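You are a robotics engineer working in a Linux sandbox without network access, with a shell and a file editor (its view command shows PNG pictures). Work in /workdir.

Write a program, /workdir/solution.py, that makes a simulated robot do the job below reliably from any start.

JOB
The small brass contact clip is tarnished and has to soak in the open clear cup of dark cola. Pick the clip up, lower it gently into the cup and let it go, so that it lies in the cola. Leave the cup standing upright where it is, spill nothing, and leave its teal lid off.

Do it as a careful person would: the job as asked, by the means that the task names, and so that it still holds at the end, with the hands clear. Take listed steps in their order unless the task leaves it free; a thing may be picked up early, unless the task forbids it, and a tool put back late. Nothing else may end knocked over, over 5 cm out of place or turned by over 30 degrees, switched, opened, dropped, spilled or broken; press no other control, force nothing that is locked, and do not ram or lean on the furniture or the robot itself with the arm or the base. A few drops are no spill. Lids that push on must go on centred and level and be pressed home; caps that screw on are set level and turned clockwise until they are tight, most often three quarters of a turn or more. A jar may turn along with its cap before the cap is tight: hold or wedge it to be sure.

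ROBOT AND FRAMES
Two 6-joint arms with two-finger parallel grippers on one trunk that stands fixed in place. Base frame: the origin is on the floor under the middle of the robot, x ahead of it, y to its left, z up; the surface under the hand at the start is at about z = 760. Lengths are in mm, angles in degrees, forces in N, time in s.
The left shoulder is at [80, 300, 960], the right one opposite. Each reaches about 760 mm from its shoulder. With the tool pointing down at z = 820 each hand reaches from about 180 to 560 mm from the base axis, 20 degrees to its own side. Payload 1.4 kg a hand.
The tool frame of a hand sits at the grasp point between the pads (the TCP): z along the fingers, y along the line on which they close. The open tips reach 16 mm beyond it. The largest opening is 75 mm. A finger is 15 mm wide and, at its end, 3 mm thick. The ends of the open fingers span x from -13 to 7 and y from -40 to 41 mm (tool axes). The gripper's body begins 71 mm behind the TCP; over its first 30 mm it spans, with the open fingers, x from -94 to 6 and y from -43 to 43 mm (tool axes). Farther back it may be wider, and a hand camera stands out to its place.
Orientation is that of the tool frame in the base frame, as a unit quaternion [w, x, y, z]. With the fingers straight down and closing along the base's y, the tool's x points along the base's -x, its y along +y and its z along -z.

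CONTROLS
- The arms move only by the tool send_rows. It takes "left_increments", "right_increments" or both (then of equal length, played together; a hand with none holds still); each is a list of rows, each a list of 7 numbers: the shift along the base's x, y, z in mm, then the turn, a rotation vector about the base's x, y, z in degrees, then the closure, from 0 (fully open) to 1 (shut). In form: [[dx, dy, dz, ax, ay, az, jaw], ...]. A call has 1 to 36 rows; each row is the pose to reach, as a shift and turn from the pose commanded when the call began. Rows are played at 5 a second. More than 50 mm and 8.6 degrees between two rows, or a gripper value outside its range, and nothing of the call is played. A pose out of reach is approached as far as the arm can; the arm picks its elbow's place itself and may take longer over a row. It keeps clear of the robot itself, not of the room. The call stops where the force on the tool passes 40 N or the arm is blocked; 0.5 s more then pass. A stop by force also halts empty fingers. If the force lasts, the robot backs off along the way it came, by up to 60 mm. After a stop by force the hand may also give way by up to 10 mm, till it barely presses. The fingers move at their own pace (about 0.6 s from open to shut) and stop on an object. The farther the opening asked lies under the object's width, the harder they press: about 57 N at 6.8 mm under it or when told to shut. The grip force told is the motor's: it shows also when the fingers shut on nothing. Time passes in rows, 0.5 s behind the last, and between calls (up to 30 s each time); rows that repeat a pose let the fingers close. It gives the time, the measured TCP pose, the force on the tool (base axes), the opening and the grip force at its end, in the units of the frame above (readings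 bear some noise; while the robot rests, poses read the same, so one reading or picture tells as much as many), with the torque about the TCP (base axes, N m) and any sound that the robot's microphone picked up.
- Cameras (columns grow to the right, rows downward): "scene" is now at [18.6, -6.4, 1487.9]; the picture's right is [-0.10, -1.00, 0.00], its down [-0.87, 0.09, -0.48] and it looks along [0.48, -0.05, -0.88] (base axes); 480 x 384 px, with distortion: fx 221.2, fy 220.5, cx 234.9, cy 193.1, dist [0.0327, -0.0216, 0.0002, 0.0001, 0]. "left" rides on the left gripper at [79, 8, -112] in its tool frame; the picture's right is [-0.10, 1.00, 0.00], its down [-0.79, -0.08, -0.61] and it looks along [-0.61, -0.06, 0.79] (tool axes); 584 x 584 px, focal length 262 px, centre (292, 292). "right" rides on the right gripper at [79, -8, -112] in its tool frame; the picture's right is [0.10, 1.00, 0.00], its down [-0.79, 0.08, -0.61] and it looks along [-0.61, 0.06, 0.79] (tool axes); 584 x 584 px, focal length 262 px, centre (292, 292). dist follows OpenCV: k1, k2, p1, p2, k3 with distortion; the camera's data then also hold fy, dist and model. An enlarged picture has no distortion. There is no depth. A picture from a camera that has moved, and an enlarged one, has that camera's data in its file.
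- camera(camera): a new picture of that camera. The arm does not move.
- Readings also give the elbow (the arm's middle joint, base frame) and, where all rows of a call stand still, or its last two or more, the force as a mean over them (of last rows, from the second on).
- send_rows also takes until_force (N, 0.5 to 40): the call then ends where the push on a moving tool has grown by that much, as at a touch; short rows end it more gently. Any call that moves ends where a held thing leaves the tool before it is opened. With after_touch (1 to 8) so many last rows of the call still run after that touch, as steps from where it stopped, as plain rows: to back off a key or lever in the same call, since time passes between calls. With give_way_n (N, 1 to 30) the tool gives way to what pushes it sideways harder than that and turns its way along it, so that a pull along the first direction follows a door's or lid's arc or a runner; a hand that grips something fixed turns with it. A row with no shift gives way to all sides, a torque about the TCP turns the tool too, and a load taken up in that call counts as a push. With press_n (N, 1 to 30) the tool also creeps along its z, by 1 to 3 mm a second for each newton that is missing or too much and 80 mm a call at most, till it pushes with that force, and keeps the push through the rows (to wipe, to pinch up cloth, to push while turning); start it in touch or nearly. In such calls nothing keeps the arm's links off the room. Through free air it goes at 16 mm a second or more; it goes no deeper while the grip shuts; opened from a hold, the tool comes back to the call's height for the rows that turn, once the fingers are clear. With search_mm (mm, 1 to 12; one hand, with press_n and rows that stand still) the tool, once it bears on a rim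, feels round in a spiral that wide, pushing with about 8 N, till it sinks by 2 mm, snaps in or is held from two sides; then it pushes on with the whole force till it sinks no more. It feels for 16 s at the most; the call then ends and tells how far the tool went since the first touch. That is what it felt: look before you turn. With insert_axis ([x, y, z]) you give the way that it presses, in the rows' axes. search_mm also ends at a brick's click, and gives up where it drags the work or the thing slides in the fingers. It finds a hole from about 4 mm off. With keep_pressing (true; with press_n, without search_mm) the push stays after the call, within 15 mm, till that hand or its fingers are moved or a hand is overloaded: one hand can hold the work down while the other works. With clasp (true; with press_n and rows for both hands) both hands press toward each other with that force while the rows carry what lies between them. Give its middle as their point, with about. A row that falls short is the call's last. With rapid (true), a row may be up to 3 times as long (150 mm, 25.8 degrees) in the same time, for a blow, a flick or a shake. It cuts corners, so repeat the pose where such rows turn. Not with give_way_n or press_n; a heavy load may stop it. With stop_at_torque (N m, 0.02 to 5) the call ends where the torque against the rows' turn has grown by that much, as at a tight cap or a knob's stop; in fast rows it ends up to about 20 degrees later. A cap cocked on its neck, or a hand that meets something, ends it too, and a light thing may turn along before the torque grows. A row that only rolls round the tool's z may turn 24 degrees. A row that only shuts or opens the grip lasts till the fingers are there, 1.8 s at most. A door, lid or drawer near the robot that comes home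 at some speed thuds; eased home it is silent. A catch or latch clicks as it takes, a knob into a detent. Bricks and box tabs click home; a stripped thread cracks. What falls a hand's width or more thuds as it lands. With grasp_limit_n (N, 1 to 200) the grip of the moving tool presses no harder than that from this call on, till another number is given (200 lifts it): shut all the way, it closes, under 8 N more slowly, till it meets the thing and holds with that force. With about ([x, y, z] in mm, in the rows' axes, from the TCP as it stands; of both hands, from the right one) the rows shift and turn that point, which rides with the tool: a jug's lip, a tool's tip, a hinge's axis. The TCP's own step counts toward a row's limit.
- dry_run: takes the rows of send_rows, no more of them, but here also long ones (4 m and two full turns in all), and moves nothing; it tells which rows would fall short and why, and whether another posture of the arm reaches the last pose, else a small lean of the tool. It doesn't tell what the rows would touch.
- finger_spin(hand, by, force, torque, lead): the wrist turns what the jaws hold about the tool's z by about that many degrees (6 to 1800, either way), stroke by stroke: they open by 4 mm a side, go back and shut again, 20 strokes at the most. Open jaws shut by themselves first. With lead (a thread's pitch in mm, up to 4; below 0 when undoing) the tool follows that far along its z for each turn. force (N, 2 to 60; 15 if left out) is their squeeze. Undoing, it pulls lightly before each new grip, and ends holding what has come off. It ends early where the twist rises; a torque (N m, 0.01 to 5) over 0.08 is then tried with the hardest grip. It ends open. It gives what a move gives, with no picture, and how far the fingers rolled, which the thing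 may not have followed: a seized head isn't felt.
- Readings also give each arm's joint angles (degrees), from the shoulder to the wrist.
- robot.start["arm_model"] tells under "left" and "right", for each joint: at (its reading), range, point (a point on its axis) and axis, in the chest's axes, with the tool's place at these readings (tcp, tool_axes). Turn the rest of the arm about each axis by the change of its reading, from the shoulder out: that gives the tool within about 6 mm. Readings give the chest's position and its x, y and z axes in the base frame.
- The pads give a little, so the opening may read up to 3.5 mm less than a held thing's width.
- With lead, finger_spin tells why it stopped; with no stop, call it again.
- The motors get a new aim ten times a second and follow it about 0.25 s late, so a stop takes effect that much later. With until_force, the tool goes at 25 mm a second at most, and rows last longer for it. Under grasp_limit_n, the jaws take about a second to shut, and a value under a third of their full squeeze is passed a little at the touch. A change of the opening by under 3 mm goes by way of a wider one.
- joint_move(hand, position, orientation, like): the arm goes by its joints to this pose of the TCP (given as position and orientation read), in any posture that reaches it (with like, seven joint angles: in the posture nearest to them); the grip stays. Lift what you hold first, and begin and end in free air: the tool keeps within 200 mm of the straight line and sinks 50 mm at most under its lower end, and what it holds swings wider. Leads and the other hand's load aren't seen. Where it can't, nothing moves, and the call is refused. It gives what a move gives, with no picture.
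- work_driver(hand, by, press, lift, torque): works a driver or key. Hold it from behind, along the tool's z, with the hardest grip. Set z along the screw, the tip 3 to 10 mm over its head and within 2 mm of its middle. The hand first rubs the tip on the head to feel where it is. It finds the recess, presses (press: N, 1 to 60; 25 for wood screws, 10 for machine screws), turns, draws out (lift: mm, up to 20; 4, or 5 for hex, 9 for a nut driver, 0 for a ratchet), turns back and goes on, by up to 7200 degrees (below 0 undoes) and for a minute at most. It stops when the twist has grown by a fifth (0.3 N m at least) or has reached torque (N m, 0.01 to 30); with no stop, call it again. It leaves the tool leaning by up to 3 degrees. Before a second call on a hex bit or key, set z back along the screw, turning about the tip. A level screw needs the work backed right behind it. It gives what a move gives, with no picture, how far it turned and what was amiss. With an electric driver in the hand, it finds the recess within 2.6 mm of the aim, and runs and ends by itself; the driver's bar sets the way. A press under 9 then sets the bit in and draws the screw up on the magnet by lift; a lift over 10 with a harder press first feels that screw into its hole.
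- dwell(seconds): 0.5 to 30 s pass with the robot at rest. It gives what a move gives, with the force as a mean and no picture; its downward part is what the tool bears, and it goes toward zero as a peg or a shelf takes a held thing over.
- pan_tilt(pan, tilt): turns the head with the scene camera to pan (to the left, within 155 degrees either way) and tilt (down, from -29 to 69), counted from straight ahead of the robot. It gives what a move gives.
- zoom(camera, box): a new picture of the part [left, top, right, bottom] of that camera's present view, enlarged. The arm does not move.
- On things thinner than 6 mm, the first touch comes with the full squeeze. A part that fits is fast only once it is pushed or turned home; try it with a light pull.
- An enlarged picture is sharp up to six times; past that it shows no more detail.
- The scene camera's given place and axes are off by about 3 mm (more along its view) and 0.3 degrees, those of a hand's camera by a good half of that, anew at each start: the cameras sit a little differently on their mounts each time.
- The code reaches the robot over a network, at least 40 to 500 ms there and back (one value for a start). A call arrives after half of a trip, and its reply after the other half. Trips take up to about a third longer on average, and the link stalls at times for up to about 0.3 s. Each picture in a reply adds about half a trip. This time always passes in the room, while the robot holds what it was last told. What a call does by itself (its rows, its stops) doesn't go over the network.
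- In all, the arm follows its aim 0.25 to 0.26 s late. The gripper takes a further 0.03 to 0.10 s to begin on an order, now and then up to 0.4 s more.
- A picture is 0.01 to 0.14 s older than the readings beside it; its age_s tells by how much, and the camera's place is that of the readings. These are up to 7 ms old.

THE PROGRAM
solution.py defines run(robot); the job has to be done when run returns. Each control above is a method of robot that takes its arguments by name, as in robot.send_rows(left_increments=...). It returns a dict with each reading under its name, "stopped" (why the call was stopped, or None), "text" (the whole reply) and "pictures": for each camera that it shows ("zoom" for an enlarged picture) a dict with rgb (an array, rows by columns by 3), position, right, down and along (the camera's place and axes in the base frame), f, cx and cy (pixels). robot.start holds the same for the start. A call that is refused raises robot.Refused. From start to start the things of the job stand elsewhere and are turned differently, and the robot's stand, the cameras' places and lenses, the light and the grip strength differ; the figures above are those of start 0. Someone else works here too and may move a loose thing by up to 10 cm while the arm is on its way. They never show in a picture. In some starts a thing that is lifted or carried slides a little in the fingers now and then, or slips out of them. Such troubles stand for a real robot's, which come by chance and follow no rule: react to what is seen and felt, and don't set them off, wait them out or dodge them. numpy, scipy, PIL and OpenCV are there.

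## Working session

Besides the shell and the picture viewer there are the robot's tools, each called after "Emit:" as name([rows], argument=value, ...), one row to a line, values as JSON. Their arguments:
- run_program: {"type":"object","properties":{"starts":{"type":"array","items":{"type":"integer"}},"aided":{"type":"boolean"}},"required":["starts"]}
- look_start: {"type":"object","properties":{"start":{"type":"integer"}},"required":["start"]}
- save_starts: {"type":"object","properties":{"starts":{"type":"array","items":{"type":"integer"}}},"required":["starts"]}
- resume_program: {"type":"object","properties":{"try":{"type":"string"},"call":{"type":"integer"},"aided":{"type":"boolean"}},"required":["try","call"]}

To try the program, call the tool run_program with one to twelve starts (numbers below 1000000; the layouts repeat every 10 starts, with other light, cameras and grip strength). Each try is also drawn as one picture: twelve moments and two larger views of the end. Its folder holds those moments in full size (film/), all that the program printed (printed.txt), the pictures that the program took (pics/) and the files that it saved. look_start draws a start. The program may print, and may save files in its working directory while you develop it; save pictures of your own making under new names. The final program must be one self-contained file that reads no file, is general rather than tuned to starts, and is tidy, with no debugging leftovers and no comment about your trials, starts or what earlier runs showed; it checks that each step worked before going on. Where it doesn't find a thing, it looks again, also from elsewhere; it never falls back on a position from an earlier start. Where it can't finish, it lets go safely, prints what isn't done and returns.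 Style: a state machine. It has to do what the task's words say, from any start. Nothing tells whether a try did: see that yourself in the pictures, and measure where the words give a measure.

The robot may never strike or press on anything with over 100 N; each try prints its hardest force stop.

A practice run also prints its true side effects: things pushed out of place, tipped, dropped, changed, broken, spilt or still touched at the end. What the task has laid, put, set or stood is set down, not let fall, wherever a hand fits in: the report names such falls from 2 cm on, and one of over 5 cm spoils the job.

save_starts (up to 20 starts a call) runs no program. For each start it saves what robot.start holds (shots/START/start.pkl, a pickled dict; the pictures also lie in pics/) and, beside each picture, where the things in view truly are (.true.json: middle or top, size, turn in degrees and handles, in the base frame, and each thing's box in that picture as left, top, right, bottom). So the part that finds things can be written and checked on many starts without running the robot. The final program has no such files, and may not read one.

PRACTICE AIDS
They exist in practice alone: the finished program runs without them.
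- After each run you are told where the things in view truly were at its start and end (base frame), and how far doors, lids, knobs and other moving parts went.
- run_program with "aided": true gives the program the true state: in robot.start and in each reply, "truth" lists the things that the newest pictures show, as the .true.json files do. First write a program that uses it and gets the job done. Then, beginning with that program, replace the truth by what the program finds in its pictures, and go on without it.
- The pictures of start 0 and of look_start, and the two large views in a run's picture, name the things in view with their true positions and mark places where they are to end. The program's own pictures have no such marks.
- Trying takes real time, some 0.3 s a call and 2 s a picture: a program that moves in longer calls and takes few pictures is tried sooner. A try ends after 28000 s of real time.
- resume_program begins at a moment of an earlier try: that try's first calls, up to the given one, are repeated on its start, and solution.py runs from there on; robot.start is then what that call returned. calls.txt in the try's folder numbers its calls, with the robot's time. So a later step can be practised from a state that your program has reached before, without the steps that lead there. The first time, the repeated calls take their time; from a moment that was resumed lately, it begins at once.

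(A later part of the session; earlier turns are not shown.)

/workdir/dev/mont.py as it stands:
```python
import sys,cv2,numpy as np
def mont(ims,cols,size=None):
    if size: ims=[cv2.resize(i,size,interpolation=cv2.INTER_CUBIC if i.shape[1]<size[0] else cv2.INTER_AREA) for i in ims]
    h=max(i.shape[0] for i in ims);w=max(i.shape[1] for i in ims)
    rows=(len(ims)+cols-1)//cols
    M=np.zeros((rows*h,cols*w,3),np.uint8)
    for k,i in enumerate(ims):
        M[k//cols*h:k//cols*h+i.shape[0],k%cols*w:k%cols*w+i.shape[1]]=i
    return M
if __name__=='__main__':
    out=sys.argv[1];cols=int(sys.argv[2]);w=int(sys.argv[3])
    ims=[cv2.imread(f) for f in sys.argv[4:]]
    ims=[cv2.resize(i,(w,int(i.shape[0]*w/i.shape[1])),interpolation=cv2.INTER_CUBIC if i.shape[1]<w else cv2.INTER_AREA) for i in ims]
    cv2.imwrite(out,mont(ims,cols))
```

Emit:
run_program(starts=[0,1,2,3,4,5,6,7,8,9], aided=true)

```text
start 0: the program ran to its end; ended at 19 s after 22 calls; force stops 0; side effects: none; picture: runs/005_start0/film.png
truly, at the start (base frame, mm): brass contact clip middle [599.0, 216.0, 765.0], turned 88.0 degrees; drinking cup middle [398.0, 121.0, 804.0], turned -64.0 degrees; triple socket middle [595.0, -177.0, 808.0], turned -17.0 degrees; socket lead middle [672.0, -286.0, 811.0]; cup lid middle [262.0, -78.0, 767.0], turned -45.0 degrees; socket lead middle [689.0, -255.0, 814.0]; switch module middle [705.0, -336.0, 811.0], turned -14.0 degrees; switch plate middle [730.0, -343.0, 803.0], turned -14.0 degrees; socket module middle [728.0, -198.0, 805.0], turned -40.0 degrees; twin socket module middle [743.0, -346.0, 812.0], turned -14.0 degrees; insulating tape roll middle [722.0, 77.0, 821.0], turned -5.0 degrees; wire offcut middle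 [782.0, -250.0, 798.0]; insulating tape roll middle [722.0, 77.0, 804.0], turned -45.0 degrees; lap table middle [778.0, -141.0, 778.0], turned -45.0 degrees; nipper pliers middle [828.0, -249.0, 809.0], turned -33.0 degrees; silver-side wire tail middle [769.0, -70.0, 823.0]
truly, at the end (base frame, mm): brass contact clip middle [531.0, 189.0, 765.0], turned 139.0 degrees; drinking cup middle [398.0, 121.0, 804.0], turned -64.0 degrees; triple socket middle [595.0, -177.0, 808.0], turned -17.0 degrees; cup lid middle [262.0, -78.0, 767.0], turned -45.0 degrees; socket lead middle [672.0, -286.0, 811.0]; socket lead middle [689.0, -255.0, 814.0]; switch module middle [705.0, -336.0, 811.0], turned -14.0 degrees; insulating tape roll middle [722.0, 77.0, 821.0], turned -5.0 degrees; insulating tape roll middle [722.0, 77.0, 804.0], turned -45.0 degrees; switch plate middle [730.0, -343.0, 803.0], turned -14.0 degrees; socket module middle [728.0, -198.0, 805.0], turned -40.0 degrees; twin socket module middle [743.0, -346.0, 812.0], turned -14.0 degrees; wire offcut middle [782.0, -250.0, 798.0]; lap table middle [778.0, -141.0, 778.0], turned -45.0 degrees; nipper pliers middle [828.0, -249.0, 809.0], turned -33.0 degrees; wire scrap middle [754.0, -513.0, 762.0]
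{'name': 'brass contact clip', 'centre': [599.0, 216.0, 765.0], 'size': [12.0, 14.0, 10.0], 'yaw': 88.0, 'tilt': 0, 'foot_top_z': [760.0, 769.0]} {'name': 'drinking cup', 'centre': [398.0, 121.0, 804.0], 'size': [82.0, 80.0, 88.0], 'yaw': -64.0, 'tilt': 0, 'foot_top_z': [760.0, 848.0]}
-8.85795876362835 20
110 t 6.9 p [602.6 217.7 885.5] rot [ -1.96 -21.12  -8.31] F [-8.0, 0.5, -1.3] w 30.7 0.1 q [8.5, 62.5, 0.0, 31.3, 64.9, 89.7, 0.2]
err [ 3.6  1.7 10.5] [-0.57 -1.11  0.38]
60 t 8.9 p [598.8 217.5 824.5] rot [ -1.5  -19.59  -8.41] F [2.4, 1.4, 1.0] w 30.7 0.0 q [8.7, 62.6, 0.0, 44.8, 53.1, 90.0, 0.1]
err [-0.2  1.5 -0.5] [0.01 0.38 0.36]
35 t 10.8 p [596.6 216.2 797.4] rot [ -1.5  -19.83  -9.11] F [2.8, 0.4, 0.3] w 30.7 0.0 q [8.9, 62.6, 0.0, 51.1, 46.5, 90.0, -0.3]
err [-2.4  0.2 -2.6] [ 0.11  0.12 -0.32]
915 t 15.9 p [395.1 118.8 909.7] rot [ -6.19 -25.46 -27.56] F [3.0, -0.7, 1.1] w 9.4 0.1 q [28.5, 11.8, 0.0, 108.8, 33.4, 90.3, 0.4]
err [-2.9 -2.2 -5.3] [ 0.63  0.86 -0.1 ]
875 t 17.8 p [399.5 118.8 879.6] rot [ -6.66 -27.24 -27.24] F [1.5, -0.5, 0.8] w 9.4 0.1 q [28.1, 13.6, 0.0, 114.5, 24.2, 90.2, 0.3]
err [ 1.5 -2.2  4.6] [-0.3  -0.71  0.14]

start 1: the program ran to its end; ended at 16 s after 22 calls; force stops 0; side effects: none; picture: runs/005_start1/film.png
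truly, at the start (base frame, mm): drinking cup middle [357.0, 37.0, 804.0], turned -94.0 degrees; triple socket middle [595.0, -177.0, 808.0], turned -17.0 degrees; socket lead middle [672.0, -286.0, 811.0]; cup lid middle [262.0, -78.0, 767.0], turned -45.0 degrees; socket lead middle [689.0, -255.0, 814.0]; switch module middle [705.0, -336.0, 811.0], turned -14.0 degrees; switch plate middle [730.0, -343.0, 803.0], turned -14.0 degrees; socket module middle [728.0, -198.0, 805.0], turned -40.0 degrees; twin socket module middle [743.0, -346.0, 812.0], turned -14.0 degrees; wire offcut middle [782.0, -250.0, 798.0]; insulating tape roll middle [722.0, 77.0, 821.0], turned -5.0 degrees; insulating tape roll middle [722.0, 77.0, 804.0], turned -45.0 degrees; lap table middle [778.0, -141.0, 778.0], turned -45.0 degrees; nipper pliers middle [828.0, -249.0, 809.0], turned -33.0 degrees; silver-side wire tail middle [769.0, -70.0, 823.0]
truly, at the end (base frame, mm): brass contact clip middle [456.0, 181.0, 765.0], turned -13.0 degrees; drinking cup middle [357.0, 37.0, 804.0], turned -94.0 degrees; cup lid middle [262.0, -78.0, 767.0], turned -45.0 degrees; triple socket middle [595.0, -177.0, 808.0], turned -17.0 degrees; socket lead middle [672.0, -286.0, 811.0]; socket lead middle [689.0, -255.0, 814.0]; switch module middle [705.0, -336.0, 811.0], turned -14.0 degrees; switch plate middle [730.0, -343.0, 803.0], turned -14.0 degrees; socket module middle [728.0, -198.0, 805.0], turned -40.0 degrees; twin socket module middle [743.0, -346.0, 812.0], turned -14.0 degrees; insulating tape roll middle [722.0, 77.0, 821.0], turned -5.0 degrees; insulating tape roll middle [722.0, 77.0, 804.0], turned -45.0 degrees; wire offcut middle [782.0, -250.0, 798.0]; lap table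 middle [778.0, -141.0, 778.0], turned -45.0 degrees; nipper pliers middle [828.0, -249.0, 809.0], turned -33.0 degrees; silver-side wire tail middle [769.0, -70.0, 823.0]
{'name': 'brass contact clip', 'centre': [510.0, 195.0, 765.0], 'size': [12.0, 14.0, 10.0], 'yaw': -17.0, 'tilt': 0, 'foot_top_z': [760.0, 769.0]} {'name': 'drinking cup', 'centre': [357.0, 37.0, 804.0], 'size': [82.0, 80.0, 88.0], 'yaw': -94.0, 'tilt': 0, 'foot_top_z': [760.0, 848.0]}
-13.134022306396323 10
110 t 5.9 p [511.2 194.8 885.4] rot [ -1.5  -10.93 -12.77] F [5.0, -0.9, 1.1] w 30.4 0.1 q [13.0, 45.6, 0.0, 61.5, 61.8, 89.7, 0.2]
err [ 1.2 -0.2 10.4] [-0.48 -0.92  0.3 ]
60 t 7.8 p [511.9 194.  826.1] rot [ -1.27 -10.47 -13.23] F [0.3, 1.3, 1.9] w 30.4 0.0 q [13.2, 49.0, 0.0, 69.2, 51.3, 89.9, 0.0]
err [ 1.9 -1.   1.1] [-0.16 -0.5  -0.14]
35 t 9.4 p [510.3 194.6 799.2] rot [ -1.15  -9.89 -13.1 ] F [1.0, 0.4, 1.9] w 30.4 0.1 q [13.2, 51.2, 0.0, 71.4, 47.4, 90.0, 0.0]
err [ 0.3 -0.4 -0.8] [ 0.01  0.07 -0.  ]
915 t 14.2 p [359.   36.8 921.6] rot [ -9.7  -26.01 -41.03] F [5.4, -4.8, 0.8] w 8.8 0.2 q [41.4, 13.8, 0.0, 104.0, 35.0, 90.0, -0.5]
err [ 2.  -0.2  6.6] [ 0.06 -0.26 -0.25]
875 t 15.9 p [357.8  35.9 881.4] rot [-10.29 -27.1  -40.82] F [-0.3, 0.4, 1.0] w 8.8 0.1 q [41.6, 15.7, 0.0, 111.6, 24.3, 90.0, -0.1]
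err [ 0.8 -1.1  6.4] [-0.89 -1.03 -0.16]

start 2: the program ran to its end; ended at 19 s after 22 calls; force stops 0; side effects: none; picture: runs/005_start2/film.png
truly, at the start (base frame, mm): brass contact clip middle [453.0, 190.0, 765.0], turned 102.0 degrees; drinking cup middle [386.0, 98.0, 804.0], turned -164.0 degrees; triple socket middle [630.0, -142.0, 808.0], turned -17.0 degrees; cup lid middle [297.0, -42.0, 767.0], turned -45.0 degrees; socket lead middle [707.0, -251.0, 811.0]; socket lead middle [725.0, -220.0, 814.0]; switch module middle [740.0, -301.0, 811.0], turned -14.0 degrees; long screw middle [747.0, -186.0, 798.0], turned -51.0 degrees; switch plate middle [765.0, -307.0, 803.0], turned -14.0 degrees; twin socket module middle [778.0, -311.0, 812.0], turned -14.0 degrees; socket module middle [763.0, -163.0, 805.0], turned -40.0 degrees; insulating tape roll middle [757.0, 112.0, 821.0], turned -5.0 degrees; insulating tape roll middle [757.0, 112.0, 804.0], turned -45.0 degrees; wire offcut middle [817.0, -215.0, 798.0]
truly, at the end (base frame, mm): brass contact clip middle [453.0, 190.0, 765.0], turned 102.0 degrees; drinking cup middle [386.0, 98.0, 804.0], turned -164.0 degrees; cup lid middle [297.0, -42.0, 767.0], turned -45.0 degrees; triple socket middle [630.0, -142.0, 808.0], turned -17.0 degrees; socket lead middle [707.0, -251.0, 811.0]; socket lead middle [725.0, -220.0, 814.0]; switch module middle [740.0, -301.0, 811.0], turned -14.0 degrees; switch plate middle [765.0, -307.0, 803.0], turned -14.0 degrees; insulating tape roll middle [757.0, 112.0, 821.0], turned -5.0 degrees; insulating tape roll middle [757.0, 112.0, 804.0], turned -45.0 degrees; twin socket module middle [778.0, -311.0, 812.0],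 turned -14.0 degrees; socket module middle [763.0, -163.0, 805.0], turned -40.0 degrees; wire offcut middle [817.0, -215.0, 798.0]; silver-side wire tail middle [804.0, -34.0, 823.0]; wire scrap middle [789.0, -477.0, 762.0]
{'name': 'brass contact clip', 'centre': [453.0, 190.0, 765.0], 'size': [12.0, 14.0, 10.0], 'yaw': 102.0, 'tilt': 0, 'foot_top_z': [760.0, 769.0]} {'name': 'drinking cup', 'centre': [386.0, 98.0, 804.0], 'size': [82.0, 80.0, 88.0], 'yaw': -164.0, 'tilt': 0, 'foot_top_z': [760.0, 848.0]}
-15.636838644151347 10
110 t 7.3 p [454.1 192.8 884.9] rot [ -2.07 -10.82 -15.07] F [-7.8, 2.0, -1.4] w 30.1 0.0 q [15.0, 31.9, 0.0, 84.5, 52.6, 89.4, -0.1]
err [1.1 2.8 9.9] [-0.86 -0.76  0.46]
60 t 9.3 p [455.2 187.8 827.2] rot [ -1.27 -10.82 -15.89] F [-2.8, 1.7, 0.8] w 30.1 0.1 q [16.0, 36.6, 0.0, 90.6, 41.9, 90.3, -0.1]
err [ 2.2 -2.2  2.2] [ 0.   -0.89 -0.28]
35 t 11.5 p [454.7 189.1 799.5] rot [ -0.92  -9.9  -15.77] F [-1.5, 0.5, 1.5] w 30.1 0.1 q [15.9, 39.9, 0.0, 91.9, 38.3, 90.4, -0.1]
err [ 1.7 -0.9 -0.5] [ 0.46 -0.02 -0.13]
915 t 16.4 p [388.1  98.9 921.5] rot [ -8.09 -26.61 -31.06] F [3.3, -2.3, 1.2] w 8.6 0.1 q [31.2, 10.7, 0.0, 107.9, 34.0, 89.3, -0.3]
err [2.1 0.9 6.5] [-0.66 -0.13 -0.01]
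875 t 18.4 p [386.6  96.4 882.1] rot [ -8.09 -27.33 -31.43] F [0.3, 0.5, 1.3] w 8.6 0.1 q [31.8, 13.1, 0.0, 114.7, 24.1, 89.7, -0.2]
err [ 0.6 -1.6  7.1] [-0.78 -0.85 -0.35]

start 3: the program ran to its end; ended at 20 s after 22 calls; force stops 0; side effects: none; picture: runs/005_start3/film.png
truly, at the start (base frame, mm): brass contact clip middle [488.0, 219.0, 765.0], turned 109.0 degrees; drinking cup middle [421.0, 69.0, 804.0], turned -156.0 degrees; triple socket middle [595.0, -177.0, 808.0], turned -17.0 degrees; cup lid middle [262.0, -78.0, 767.0], turned -45.0 degrees; socket lead middle [672.0, -286.0, 811.0]; socket lead middle [689.0, -255.0, 814.0]; switch module middle [705.0, -336.0, 811.0], turned -14.0 degrees; long screw middle [712.0, -221.0, 798.0], turned -51.0 degrees; switch plate middle [730.0, -343.0, 803.0], turned -14.0 degrees; socket module middle [728.0, -198.0, 805.0], turned -40.0 degrees; twin socket module middle [743.0, -346.0, 812.0], turned -14.0 degrees; wire offcut middle [782.0, -250.0, 798.0]; insulating tape roll middle [722.0, 77.0, 821.0], turned -5.0 degrees; insulating tape roll middle [722.0, 77.0, 804.0], turned -45.0 degrees; lap table middle [778.0, -141.0, 778.0], turned -45.0 degrees; nipper pliers middle [828.0, -249.0, 809.0], turned -33.0 degrees
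truly, at the end (base frame, mm): brass contact clip middle [488.0, 219.0, 765.0], turned 109.0 degrees; drinking cup middle [421.0, 69.0, 804.0], turned -156.0 degrees; cup lid middle [262.0, -78.0, 767.0], turned -45.0 degrees; triple socket middle [595.0, -177.0, 808.0], turned -17.0 degrees; socket lead middle [672.0, -286.0, 811.0]; socket lead middle [689.0, -255.0, 814.0]; insulating tape roll middle [722.0, 77.0, 821.0], turned -5.0 degrees; insulating tape roll middle [722.0, 77.0, 804.0], turned -45.0 degrees; switch module middle [705.0, -336.0, 811.0], turned -14.0 degrees; switch plate middle [730.0, -343.0, 803.0], turned -14.0 degrees; socket module middle [728.0, -198.0, 805.0], turned -40.0 degrees; twin socket module middle [743.0, -346.0, 812.0], turned -14.0 degrees; silver-side wire tail middle [769.0, -70.0, 823.0]; link wire middle [787.0, -52.0, 820.0]; wire offcut middle [782.0, -250.0, 798.0]; wired module middle [805.0, -50.0, 808.0], turned -12.0 degrees
{'name': 'brass contact clip', 'centre': [488.0, 219.0, 765.0], 'size': [12.0, 14.0, 10.0], 'yaw': 109.0, 'tilt': 0, 'foot_top_z': [760.0, 769.0]} {'name': 'drinking cup', 'centre': [421.0, 69.0, 804.0], 'size': [82.0, 80.0, 88.0], 'yaw': -156.0, 'tilt': 0, 'foot_top_z': [760.0, 848.0]}
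-10.716616028914435 10
110 t 7.4 p [487.4 219.9 883. ] rot [ -1.38 -10.69 -10.46] F [-4.0, 1.9, -0.5] w 29.7 0.1 q [10.5, 38.5, 0.0, 74.3, 56.6, 89.6, 0.1]
err [-0.6  0.9  8. ] [-0.53 -0.67  0.19]
60 t 9.5 p [491.5 219.  828.1] rot [ -1.03 -10.92 -10.58] F [-0.7, 0.1, 0.5] w 29.7 0.0 q [10.6, 42.4, 0.0, 80.4, 46.2, 90.0, 0.0]
err [3.5 0.  3.1] [-0.2  -0.93  0.11]
35 t 11.8 p [490.8 218.7 799.8] rot [ -0.69  -9.77 -10.57] F [0.3, 0.1, 1.1] w 29.7 0.1 q [10.8, 45.9, 0.0, 81.2, 43.1, 90.2, 0.1]
err [ 2.8 -0.3 -0.2] [0.25 0.18 0.14]
915 t 16.9 p [421.9  67.5 920.2] rot [ -8.21 -26.75 -32.38] F [4.3, -1.2, 0.8] w 9.1 0.0 q [32.6, 20.3, 0.0, 95.9, 36.2, 89.5, -0.4]
err [ 0.9 -1.5  5.2] [-0.54 -0.36 -0.47]
875 t 19.0 p [421.6  68.9 881.2] rot [ -7.74 -27.33 -32.02] F [0.8, 0.4, 2.0] w 9.1 0.0 q [32.7, 22.2, 0.0, 102.5, 27.3, 90.2, -0.1]
err [ 0.6 -0.1  6.2] [-0.35 -1.   -0.01]

start 4: the program ran to its end; ended at 18 s after 22 calls; force stops 0; side effects: none; picture: runs/005_start4/film.png
truly, at the start (base frame, mm): brass contact clip middle [660.0, 284.0, 765.0], turned -74.0 degrees; drinking cup middle [450.0, 174.0, 804.0], turned -2.0 degrees; cup lid middle [332.0, -7.0, 767.0], turned -45.0 degrees; triple socket middle [665.0, -106.0, 808.0], turned -17.0 degrees; socket lead middle [743.0, -215.0, 811.0]; switch module middle [776.0, -266.0, 811.0], turned -14.0 degrees; socket lead middle [760.0, -184.0, 814.0]; jumper wire middle [788.0, -295.0, 824.0]; jumper wire middle [799.0, -280.0, 825.0]; switch plate middle [800.0, -272.0, 803.0], turned -14.0 degrees; long screw middle [782.0, -151.0, 798.0], turned -51.0 degrees; twin socket module middle [813.0, -275.0, 812.0], turned -14.0 degrees; insulating tape roll middle [793.0, 147.0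, 821.0], turned -5.0 degrees; insulating tape roll middle [792.0, 148.0, 804.0], turned -45.0 degrees; socket module middle [798.0, -127.0, 805.0], turned -40.0 degrees
truly, at the end (base frame, mm): brass contact clip middle [704.0, 240.0, 765.0], turned -44.0 degrees; drinking cup middle [450.0, 174.0, 804.0], turned -2.0 degrees; cup lid middle [332.0, -7.0, 767.0], turned -45.0 degrees; triple socket middle [665.0, -106.0, 808.0], turned -17.0 degrees; insulating tape roll middle [793.0, 147.0, 821.0], turned -5.0 degrees; insulating tape roll middle [792.0, 148.0, 804.0], turned -45.0 degrees; socket lead middle [743.0, -215.0, 811.0]; switch module middle [776.0, -266.0, 811.0], turned -14.0 degrees; socket lead middle [760.0, -184.0, 814.0]; switch plate middle [800.0, -272.0, 803.0], turned -14.0 degrees; twin socket module middle [813.0, -275.0, 812.0], turned -14.0 degrees; silver-side wire tail middle [839.0, 1.0, 823.0]; link wire middle [858.0, 18.0, 820.0]; socket module middle [798.0, -127.0, 805.0], turned -40.0 degrees
{'name': 'brass contact clip', 'centre': [660.0, 284.0, 765.0], 'size': [12.0, 14.0, 10.0], 'yaw': -74.0, 'tilt': 0, 'foot_top_z': [760.0, 769.0]} {'name': 'drinking cup', 'centre': [450.0, 174.0, 804.0], 'size': [82.0, 80.0, 88.0], 'yaw': -2.0, 'tilt': 0, 'foot_top_z': [760.0, 848.0]}
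-1.527525442212927 35
110 t 6.7 p [656.3 287.3 884.4] rot [ -0.47 -35.89  -1.17] F [-7.6, 1.4, -0.9] w 29.8 0.1 q [1.2, 56.1, 0.0, 48.3, 39.7, 89.9, 0.0]
err [-3.7  3.3  9.4] [-0.1  -0.89  0.3 ]
60 t 8.5 p [664.1 282.9 827.5] rot [ -0.47 -35.64  -1.63] F [-15.0, 0.6, -0.4] w 29.8 0.0 q [1.7, 61.1, 0.0, 51.6, 31.7, 90.1, 0.0]
err [ 4.1 -1.1  2.5] [ 0.04 -0.64 -0.14]
35 t 10.2 p [661.3 283.3 804.4] rot [ -0.47 -35.38  -1.51] F [0.7, 0.1, 2.4] w 29.8 0.1 q [1.6, 61.9, 0.0, 55.3, 27.5, 90.0, 0.0]
err [ 1.3 -0.7  4.4] [ 0.01 -0.38 -0.03]
915 t 15.3 p [450.3 175.3 915.1] rot [ -4.53 -26.36 -17.54] F [4.1, -0.9, 1.0] w 8.3 0.0 q [17.5, 17.0, 0.0, 101.2, 35.2, 89.5, -0.2]
err [0.3 1.3 0.1] [-0.24  0.46 -0.04]
875 t 17.0 p [450.8 174.1 882.5] rot [ -4.18 -27.53 -17.66] F [0.2, 0.1, 2.0] w 8.3 0.1 q [17.9, 18.5, 0.0, 107.2, 26.6, 90.1, -0.2]
err [0.8 0.1 7.5] [-0.06 -0.75 -0.07]

start 5: the program ran to its end; ended at 27 s after 22 calls; force stops 0; side effects: none; picture: runs/005_start5/film.png
truly, at the start (base frame, mm): brass contact clip middle [606.0, 270.0, 765.0], turned -53.0 degrees; drinking cup middle [418.0, 142.0, 804.0], turned -103.0 degrees; triple socket middle [595.0, -177.0, 808.0], turned -17.0 degrees; cup lid middle [262.0, -78.0, 767.0], turned -45.0 degrees; socket lead middle [672.0, -286.0, 811.0]; socket lead middle [689.0, -255.0, 814.0]; switch module middle [705.0, -336.0, 811.0], turned -14.0 degrees; switch plate middle [730.0, -343.0, 803.0], turned -14.0 degrees; socket module middle [728.0, -198.0, 805.0], turned -40.0 degrees; twin socket module middle [743.0, -346.0, 812.0], turned -14.0 degrees; insulating tape roll middle [722.0, 77.0, 821.0], turned -5.0 degrees; wire offcut middle [782.0, -250.0, 798.0]; insulating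 tape roll middle [722.0, 77.0, 804.0], turned -45.0 degrees; lap table middle [778.0, -141.0, 778.0], turned -45.0 degrees; nipper pliers middle [828.0, -249.0, 809.0], turned -33.0 degrees; silver-side wire tail middle [769.0, -70.0, 823.0]
truly, at the end (base frame, mm): brass contact clip middle [606.0, 270.0, 765.0], turned -53.0 degrees; drinking cup middle [418.0, 142.0, 804.0], turned -103.0 degrees; triple socket middle [595.0, -177.0, 808.0], turned -17.0 degrees; cup lid middle [262.0, -78.0, 767.0], turned -45.0 degrees; socket lead middle [672.0, -286.0, 811.0]; socket lead middle [689.0, -255.0, 814.0]; insulating tape roll middle [722.0, 77.0, 821.0], turned -5.0 degrees; insulating tape roll middle [722.0, 77.0, 804.0], turned -45.0 degrees; switch module middle [705.0, -336.0, 811.0], turned -14.0 degrees; switch plate middle [730.0, -343.0, 803.0], turned -14.0 degrees; socket module middle [728.0, -198.0, 805.0], turned -40.0 degrees; twin socket module middle [743.0, -346.0, 812.0], turned -14.0 degrees; wire offcut middle [782.0, -250.0, 798.0]; link wire middle [787.0, -52.0, 820.0]; lap table middle [778.0, -141.0, 778.0], turned -45.0 degrees; nipper pliers middle [828.0, -249.0, 809.0], turned -33.0 degrees
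{'name': 'brass contact clip', 'centre': [606.0, 270.0, 765.0], 'size': [12.0, 14.0, 10.0], 'yaw': -53.0, 'tilt': 0, 'foot_top_z': [760.0, 769.0]} {'name': 'drinking cup', 'centre': [418.0, 142.0, 804.0], 'size': [82.0, 80.0, 88.0], 'yaw': -103.0, 'tilt': 0, 'foot_top_z': [760.0, 848.0]}
-3.144957464698022 20
110 t 10.5 p [608.6 272.1 887.9] rot [ -0.23 -21.78  -2.77] F [-9.3, 0.3, -2.0] w 30.3 0.1 q [3.0, 61.6, 0.0, 32.7, 64.0, 90.3, 0.1]
err [ 2.6  2.1 12.9] [ 0.2  -1.79  0.4 ]
60 t 13.2 p [603.8 271.5 822.1] rot [ -0.46 -19.47  -2.99] F [1.5, 0.3, 0.8] w 30.3 0.1 q [3.0, 62.5, 0.0, 45.5, 52.5, 90.1, 0.0]
err [-2.2  1.5 -2.9] [0.08 0.53 0.13]
35 t 16.2 p [609.5 268.1 804.7] rot [ -0.69 -20.16  -3.23] F [-3.5, 0.6, 1.0] w 30.3 0.1 q [3.3, 64.3, 0.0, 46.1, 49.4, 89.9, 0.1]
err [ 3.5 -1.9  4.7] [-0.12 -0.17 -0.14]
915 t 22.6 p [414.9 140.9 906.1] rot [ -5.93 -24.9  -23.85] F [2.6, -1.1, -0.5] w 8.1 0.1 q [23.9, 14.1, 0.0, 106.7, 33.8, 89.4, -0.1]
err [-3.1 -1.1 -8.9] [ 0.15  1.68 -0.57]
875 t 25.1 p [419.3 141.4 883.3] rot [ -5.94 -27.97 -23.31] F [-0.6, -0.5, 2.4] w 8.1 0.1 q [23.8, 14.3, 0.0, 112.8, 24.4, 89.9, 0.0]
err [ 1.3 -0.6  8.3] [-0.6  -1.26  0.  ]

start 6: the program ran to its end; ended at 22 s after 22 calls; force stops 0; side effects: none; picture: runs/005_start6/film.png
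truly, at the start (base frame, mm): brass contact clip middle [601.0, 178.0, 765.0], turned 18.0 degrees; drinking cup middle [495.0, -4.0, 804.0], turned -64.0 degrees; cup lid middle [403.0, -78.0, 767.0], turned -45.0 degrees; triple socket middle [736.0, -177.0, 808.0], turned -17.0 degrees; socket lead middle [813.0, -286.0, 811.0]; socket lead middle [831.0, -255.0, 814.0]
truly, at the end (base frame, mm): brass contact clip middle [601.0, 178.0, 765.0], turned 18.0 degrees; drinking cup middle [495.0, -4.0, 804.0], turned -64.0 degrees; cup lid middle [403.0, -78.0, 767.0], turned -45.0 degrees; triple socket middle [736.0, -177.0, 808.0], turned -17.0 degrees; insulating tape roll middle [863.0, 77.0, 821.0], turned -5.0 degrees; insulating tape roll middle [863.0, 77.0, 804.0], turned -45.0 degrees; silver-side wire tail middle [910.0, -70.0, 823.0]; socket lead middle [813.0, -286.0, 811.0]; socket lead middle [831.0, -255.0, 814.0]; socket module middle [869.0, -198.0, 805.0], turned -40.0 degrees; link wire middle [929.0, -52.0, 820.0]
{'name': 'brass contact clip', 'centre': [601.0, 178.0, 765.0], 'size': [12.0, 14.0, 10.0], 'yaw': 18.0, 'tilt': 0, 'foot_top_z': [760.0, 769.0]} {'name': 'drinking cup', 'centre': [495.0, -4.0, 804.0], 'size': [82.0, 80.0, 88.0], 'yaw': -64.0, 'tilt': 0, 'foot_top_z': [760.0, 848.0]}
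-12.708101564010724 25
110 t 8.5 p [604.8 178.3 886. ] rot [ -3.01 -26.54 -12.17] F [-8.3, 1.7, -2.6] w 30.4 0.0 q [12.6, 55.6, 0.0, 45.6, 52.2, 90.0, 0.2]
err [ 3.8  0.3 11. ] [-0.48 -1.59  0.29]
60 t 10.9 p [601.6 178.3 827.9] rot [ -2.78 -25.   -12.62] F [-3.7, 0.5, 1.2] w 30.4 0.1 q [12.7, 57.8, 0.0, 54.2, 42.9, 90.0, -0.1]
err [0.6 0.3 2.9] [ 0.01 -0.11 -0.11]
35 t 13.2 p [601.4 177.6 798.5] rot [ -2.78 -24.53 -12.61] F [0.6, 0.0, 1.9] w 30.4 0.0 q [12.8, 60.0, 0.0, 56.8, 38.5, 90.0, -0.1]
err [ 0.4 -0.4 -1.5] [ 0.06  0.36 -0.11]
915 t 18.9 p [493.4  -3.1 911. ] rot [ -7.99 -25.48 -34.05] F [-3.9, 3.4, -2.3] w 8.9 0.1 q [35.0, 45.9, 0.0, 57.3, 50.4, 90.2, 0.3]
err [-1.6  0.9 -4. ] [0.37 0.59 0.27]
875 t 21.1 p [497.1  -4.8 880.1] rot [ -8.34 -26.91 -34.2 ] F [4.0, -2.2, 0.9] w 8.9 0.2 q [34.9, 45.9, 0.0, 64.7, 41.7, 90.1, 0.1]
err [ 2.1 -0.8  5.1] [-0.34 -0.67  0.08]

start 7: the program ran to its end; ended at 18 s after 22 calls; force stops 0; side effects: none; picture: runs/005_start7/film.png
truly, at the start (base frame, mm): drinking cup middle [359.0, 62.0, 804.0], turned 24.0 degrees; triple socket middle [595.0, -177.0, 808.0], turned -17.0 degrees; cup lid middle [262.0, -78.0, 767.0], turned -45.0 degrees; socket lead middle [672.0, -286.0, 811.0]; socket lead middle [689.0, -255.0, 814.0]; switch module middle [705.0, -336.0, 811.0], turned -14.0 degrees; switch plate middle [730.0, -343.0, 803.0], turned -14.0 degrees; socket module middle [728.0, -198.0, 805.0], turned -40.0 degrees; twin socket module middle [743.0, -346.0, 812.0], turned -14.0 degrees; wire offcut middle [782.0, -250.0, 798.0]; insulating tape roll middle [722.0, 77.0, 821.0], turned -5.0 degrees; insulating tape roll middle [722.0, 77.0, 804.0], turned -45.0 degrees; lap table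 middle [778.0, -141.0, 778.0], turned -45.0 degrees; nipper pliers middle [828.0, -249.0, 809.0], turned -33.0 degrees; silver-side wire tail middle [769.0, -70.0, 823.0]
truly, at the end (base frame, mm): brass contact clip middle [544.0, 154.0, 765.0], turned 112.0 degrees; drinking cup middle [359.0, 62.0, 804.0], turned 24.0 degrees; cup lid middle [262.0, -78.0, 767.0], turned -45.0 degrees; triple socket middle [595.0, -177.0, 808.0], turned -17.0 degrees; socket lead middle [672.0, -286.0, 811.0]; socket lead middle [689.0, -255.0, 814.0]; switch module middle [705.0, -336.0, 811.0], turned -14.0 degrees; switch plate middle [730.0, -343.0, 803.0], turned -14.0 degrees; socket module middle [728.0, -198.0, 805.0], turned -40.0 degrees; twin socket module middle [743.0, -346.0, 812.0], turned -14.0 degrees; insulating tape roll middle [722.0, 77.0, 821.0], turned -5.0 degrees; insulating tape roll middle [722.0, 77.0, 804.0], turned -45.0 degrees; wire offcut middle [782.0, -250.0, 798.0]; lap table middle [778.0, -141.0, 778.0], turned -45.0 degrees; nipper pliers middle [828.0, -249.0, 809.0], turned -33.0 degrees
{'name': 'brass contact clip', 'centre': [544.0, 154.0, 765.0], 'size': [12.0, 14.0, 10.0], 'yaw': 112.0, 'tilt': 0, 'foot_top_z': [760.0, 769.0]} {'name': 'drinking cup', 'centre': [359.0, 62.0, 804.0], 'size': [82.0, 80.0, 88.0], 'yaw': 24.0, 'tilt': 0, 'foot_top_z': [760.0, 848.0]}
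-16.78608885034159 10
110 t 6.8 p [549.  155.7 889.9] rot [ -1.73 -12.44 -16.02] F [-11.3, 3.9, -1.6] w 30.6 0.0 q [16.4, 62.3, 0.0, 29.8, 75.4, 90.1, 0.3]
err [ 5.   1.7 14.9] [-0.69 -2.43  0.71]
60 t 8.8 p [538.2 155.6 810.3] rot [ -1.15  -7.37 -17.03] F [10.4, -2.7, -1.6] w 30.6 0.0 q [16.8, 65.4, 0.0, 41.9, 65.2, 89.9, -0.2]
err [ -5.8   1.6 -14.7] [ 0.71  2.47 -0.27]
35 t 10.6 p [544.  154.5 799.7] rot [ -1.5  -10.14 -16.82] F [8.8, -2.8, -0.2] w 30.6 0.1 q [16.7, 63.5, 0.0, 47.9, 58.4, 89.9, -0.2]
err [ 0.   0.5 -0.3] [-0.06 -0.2  -0.08]
915 t 15.4 p [329.7  70.1 902.2] rot [ -6.33 -16.76 -38.21] F [5.2, -3.8, 1.7] w 9.0 0.1 q [40.3, 13.6, 0.0, 106.8, 42.0, 90.1, 1.7]
err [-29.3   8.1 -12.8] [ 5.54  7.64 -0.1 ]
875 t 17.2 p [359.4  59.8 879.3] rot [ -9.32 -27.74 -37.77] F [-0.1, -1.9, 0.8] w 9.0 0.1 q [38.9, 12.7, 0.0, 115.9, 22.6, 90.5, 0.2]
err [ 0.4 -2.2  4.3] [-0.8  -1.56  0.01]

start 8: the program ran to its end; ended at 14 s after 22 calls; force stops 0; side effects: none; picture: runs/005_start8/film.png
truly, at the start (base frame, mm): drinking cup middle [542.0, 74.0, 804.0], turned 58.0 degrees; cup lid middle [403.0, -78.0, 767.0], turned -45.0 degrees; triple socket middle [736.0, -177.0, 808.0], turned -17.0 degrees; socket lead middle [813.0, -286.0, 811.0]; socket lead middle [831.0, -255.0, 814.0]
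truly, at the end (base frame, mm): brass contact clip middle [540.0, 154.0, 765.0], turned 26.0 degrees; drinking cup middle [542.0, 74.0, 804.0], turned 58.0 degrees; cup lid middle [403.0, -78.0, 767.0], turned -45.0 degrees; triple socket middle [736.0, -177.0, 808.0], turned -17.0 degrees; insulating tape roll middle [863.0, 77.0, 821.0], turned -5.0 degrees; insulating tape roll middle [863.0, 77.0, 804.0], turned -45.0 degrees; socket lead middle [813.0, -286.0, 811.0]; wired module middle [946.0, -50.0, 808.0], turned -12.0 degrees; socket module middle [869.0, -198.0, 805.0], turned -40.0 degrees; wired module middle [941.0, -74.0, 808.0], turned -12.0 degrees; socket plate middle [941.0, -74.0, 801.0], turned -12.0 degrees; socket lead middle [831.0, -255.0, 814.0]; lap table middle [919.0, -141.0, 778.0], turned -45.0 degrees
{'name': 'brass contact clip', 'centre': [586.0, 197.0, 765.0], 'size': [12.0, 14.0, 10.0], 'yaw': 30.0, 'tilt': 0, 'foot_top_z': [760.0, 769.0]} {'name': 'drinking cup', 'centre': [542.0, 74.0, 804.0], 'size': [82.0, 80.0, 88.0], 'yaw': 58.0, 'tilt': 0, 'foot_top_z': [760.0, 848.0]}
-11.079325020168223 20
110 t 5.6 p [587.4 198.7 888.4] rot [ -2.19 -21.23 -10.5 ] F [-6.6, 2.1, -1.2] w 30.6 0.1 q [10.8, 56.1, 0.0, 42.9, 59.7, 89.8, 0.2]
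err [ 1.4  1.7 13.4] [-0.46 -1.25  0.42]
60 t 7.3 p [587.3 196.1 825.6] rot [ -1.96 -19.96 -10.96] F [-3.8, 1.0, 0.5] w 30.6 0.0 q [11.1, 58.9, 0.0, 51.6, 49.4, 90.0, 0.0]
err [ 1.3 -0.9  0.6] [-0.03 -0.02  0.  ]
35 t 8.8 p [588.7 195.9 802. ] rot [ -1.96 -20.32 -11.08] F [0.9, -0.6, 1.8] w 30.6 0.1 q [11.1, 60.2, 0.0, 54.8, 44.7, 90.0, -0.1]
err [ 2.7 -1.1  2. ] [-0.04 -0.38 -0.12]
915 t 12.6 p [542.1  73.5 914.5] rot [ -6.18 -26.46 -24.83] F [-0.5, -0.3, -0.9] w 9.5 0.0 q [25.1, 46.2, 0.0, 56.2, 50.6, 89.7, -0.2]
err [ 0.1 -0.5 -0.5] [-0.18  0.14 -0.23]
875 t 14.1 p [544.1  73.7 884.7] rot [ -6.07 -27.53 -24.73] F [4.9, -1.5, 0.4] w 9.5 0.0 q [25.1, 45.8, 0.0, 64.0, 42.2, 90.0, -0.2]
err [ 2.1 -0.3  9.7] [-0.33 -0.91 -0.09]

start 9: the program ran to its end; ended at 21 s after 22 calls; force stops 0; side effects: none; picture: runs/005_start9/film.png
truly, at the start (base frame, mm): drinking cup middle [407.0, 64.0, 804.0], turned -66.0 degrees; triple socket middle [595.0, -177.0, 808.0], turned -17.0 degrees; socket lead middle [672.0, -286.0, 811.0]; cup lid middle [262.0, -78.0, 767.0], turned -45.0 degrees; socket lead middle [689.0, -255.0, 814.0]; switch module middle [705.0, -336.0, 811.0], turned -14.0 degrees; switch plate middle [730.0, -343.0, 803.0], turned -14.0 degrees; socket module middle [728.0, -198.0, 805.0], turned -40.0 degrees; twin socket module middle [743.0, -346.0, 812.0], turned -14.0 degrees; wire offcut middle [782.0, -250.0, 798.0]; insulating tape roll middle [722.0, 77.0, 821.0], turned -5.0 degrees; insulating tape roll middle [722.0, 77.0, 804.0], turned -45.0 degrees; lap table middle [778.0, -141.0, 778.0], turned -45.0 degrees; nipper pliers middle [828.0, -249.0, 809.0], turned -33.0 degrees; silver-side wire tail middle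 [769.0, -70.0, 823.0]
truly, at the end (base frame, mm): brass contact clip middle [496.0, 205.0, 765.0], turned -127.0 degrees; drinking cup middle [407.0, 64.0, 804.0], turned -66.0 degrees; cup lid middle [262.0, -78.0, 767.0], turned -45.0 degrees; triple socket middle [595.0, -177.0, 808.0], turned -17.0 degrees; socket lead middle [672.0, -286.0, 811.0]; socket lead middle [689.0, -255.0, 814.0]; switch module middle [705.0, -336.0, 811.0], turned -14.0 degrees; insulating tape roll middle [722.0, 77.0, 821.0], turned -5.0 degrees; insulating tape roll middle [722.0, 77.0, 804.0], turned -45.0 degrees; switch plate middle [730.0, -343.0, 803.0], turned -14.0 degrees; socket module middle [728.0, -198.0, 805.0], turned -40.0 degrees; twin socket module middle [743.0, -346.0, 812.0], turned -14.0 degrees; silver-side wire tail middle [769.0, -70.0, 823.0]; wire offcut middle [782.0, -250.0, 798.0]; link wire middle [787.0, -52.0, 820.0]; wired module middle [805.0, -50.0, 808.0], turned -12.0 degrees
{'name': 'brass contact clip', 'centre': [496.0, 205.0, 765.0], 'size': [12.0, 14.0, 10.0], 'yaw': -127.0, 'tilt': 0, 'foot_top_z': [760.0, 769.0]} {'name': 'drinking cup', 'centre': [407.0, 64.0, 804.0], 'size': [82.0, 80.0, 88.0], 'yaw': -66.0, 'tilt': 0, 'foot_top_z': [760.0, 848.0]}
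-12.292049637244402 10
110 t 7.7 p [497.  206.2 884.3] rot [ -1.38 -11.04 -11.84] F [-2.7, 1.2, -0.4] w 29.8 0.0 q [12.0, 41.1, 0.0, 69.5, 58.3, 89.9, 0.2]
err [1.  1.2 9.3] [-0.45 -1.03  0.39]
60 t 9.9 p [499.1 204.9 826.4] rot [ -1.15 -10.35 -12.42] F [1.5, 0.9, 1.2] w 29.8 0.1 q [12.2, 45.5, 0.0, 75.4, 48.7, 90.0, -0.2]
err [ 3.1 -0.1  1.4] [-0.1  -0.38 -0.16]
35 t 12.4 p [496.4 205.5 801.4] rot [ -1.03 -10.35 -12.3 ] F [0.4, 0.4, 2.2] w 29.8 0.1 q [12.3, 46.8, 0.0, 79.0, 43.7, 90.0, -0.1]
err [0.4 0.5 1.4] [-0.   -0.39 -0.04]
915 t 17.6 p [409.1  61.9 919. ] rot [ -8.22 -26.29 -33.68] F [3.8, -2.3, 0.2] w 9.0 0.1 q [34.3, 19.1, 0.0, 97.7, 36.0, 89.9, 0.0]
err [ 2.1 -2.1  4. ] [-0.15 -0.07 -0.14]
875 t 19.7 p [408.3  62.7 885.3] rot [ -8.34 -27.6  -33.47] F [0.8, 0.5, 2.1] w 9.0 0.0 q [34.3, 20.1, 0.0, 104.7, 26.8, 90.1, 0.0]
err [ 1.3 -1.3 10.3] [-0.68 -1.24  0.07]
```

```bash
cd /workdir; cat > dev/v.py <<'E'
import sys,pickle,cv2,numpy as np
from mont import mont
def load(run): return pickle.load(open(f'/workdir/runs/{run}/d.pkl','rb'))
def bgr(d): return d['pic']['rgb'][...,::-1].copy()
E
cat > dev/t.py <<'E'
from v import *
ims=[]
for s in (2,6):
    D=load(f'005_start{s}')
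    ims+=[bgr(d) for d in D if d['tag'] in('hclip',)][::2]+[bgr(d) for d in D if d['tag'] in('hzclip',)][1:]+[bgr(d) for d in D if d['tag'] in('hcup','scup')]
cv2.imwrite('dev/m1.png',mont(ims,4,(480,480)))
E
python3 dev/t.py
```

```text
(no output)
```

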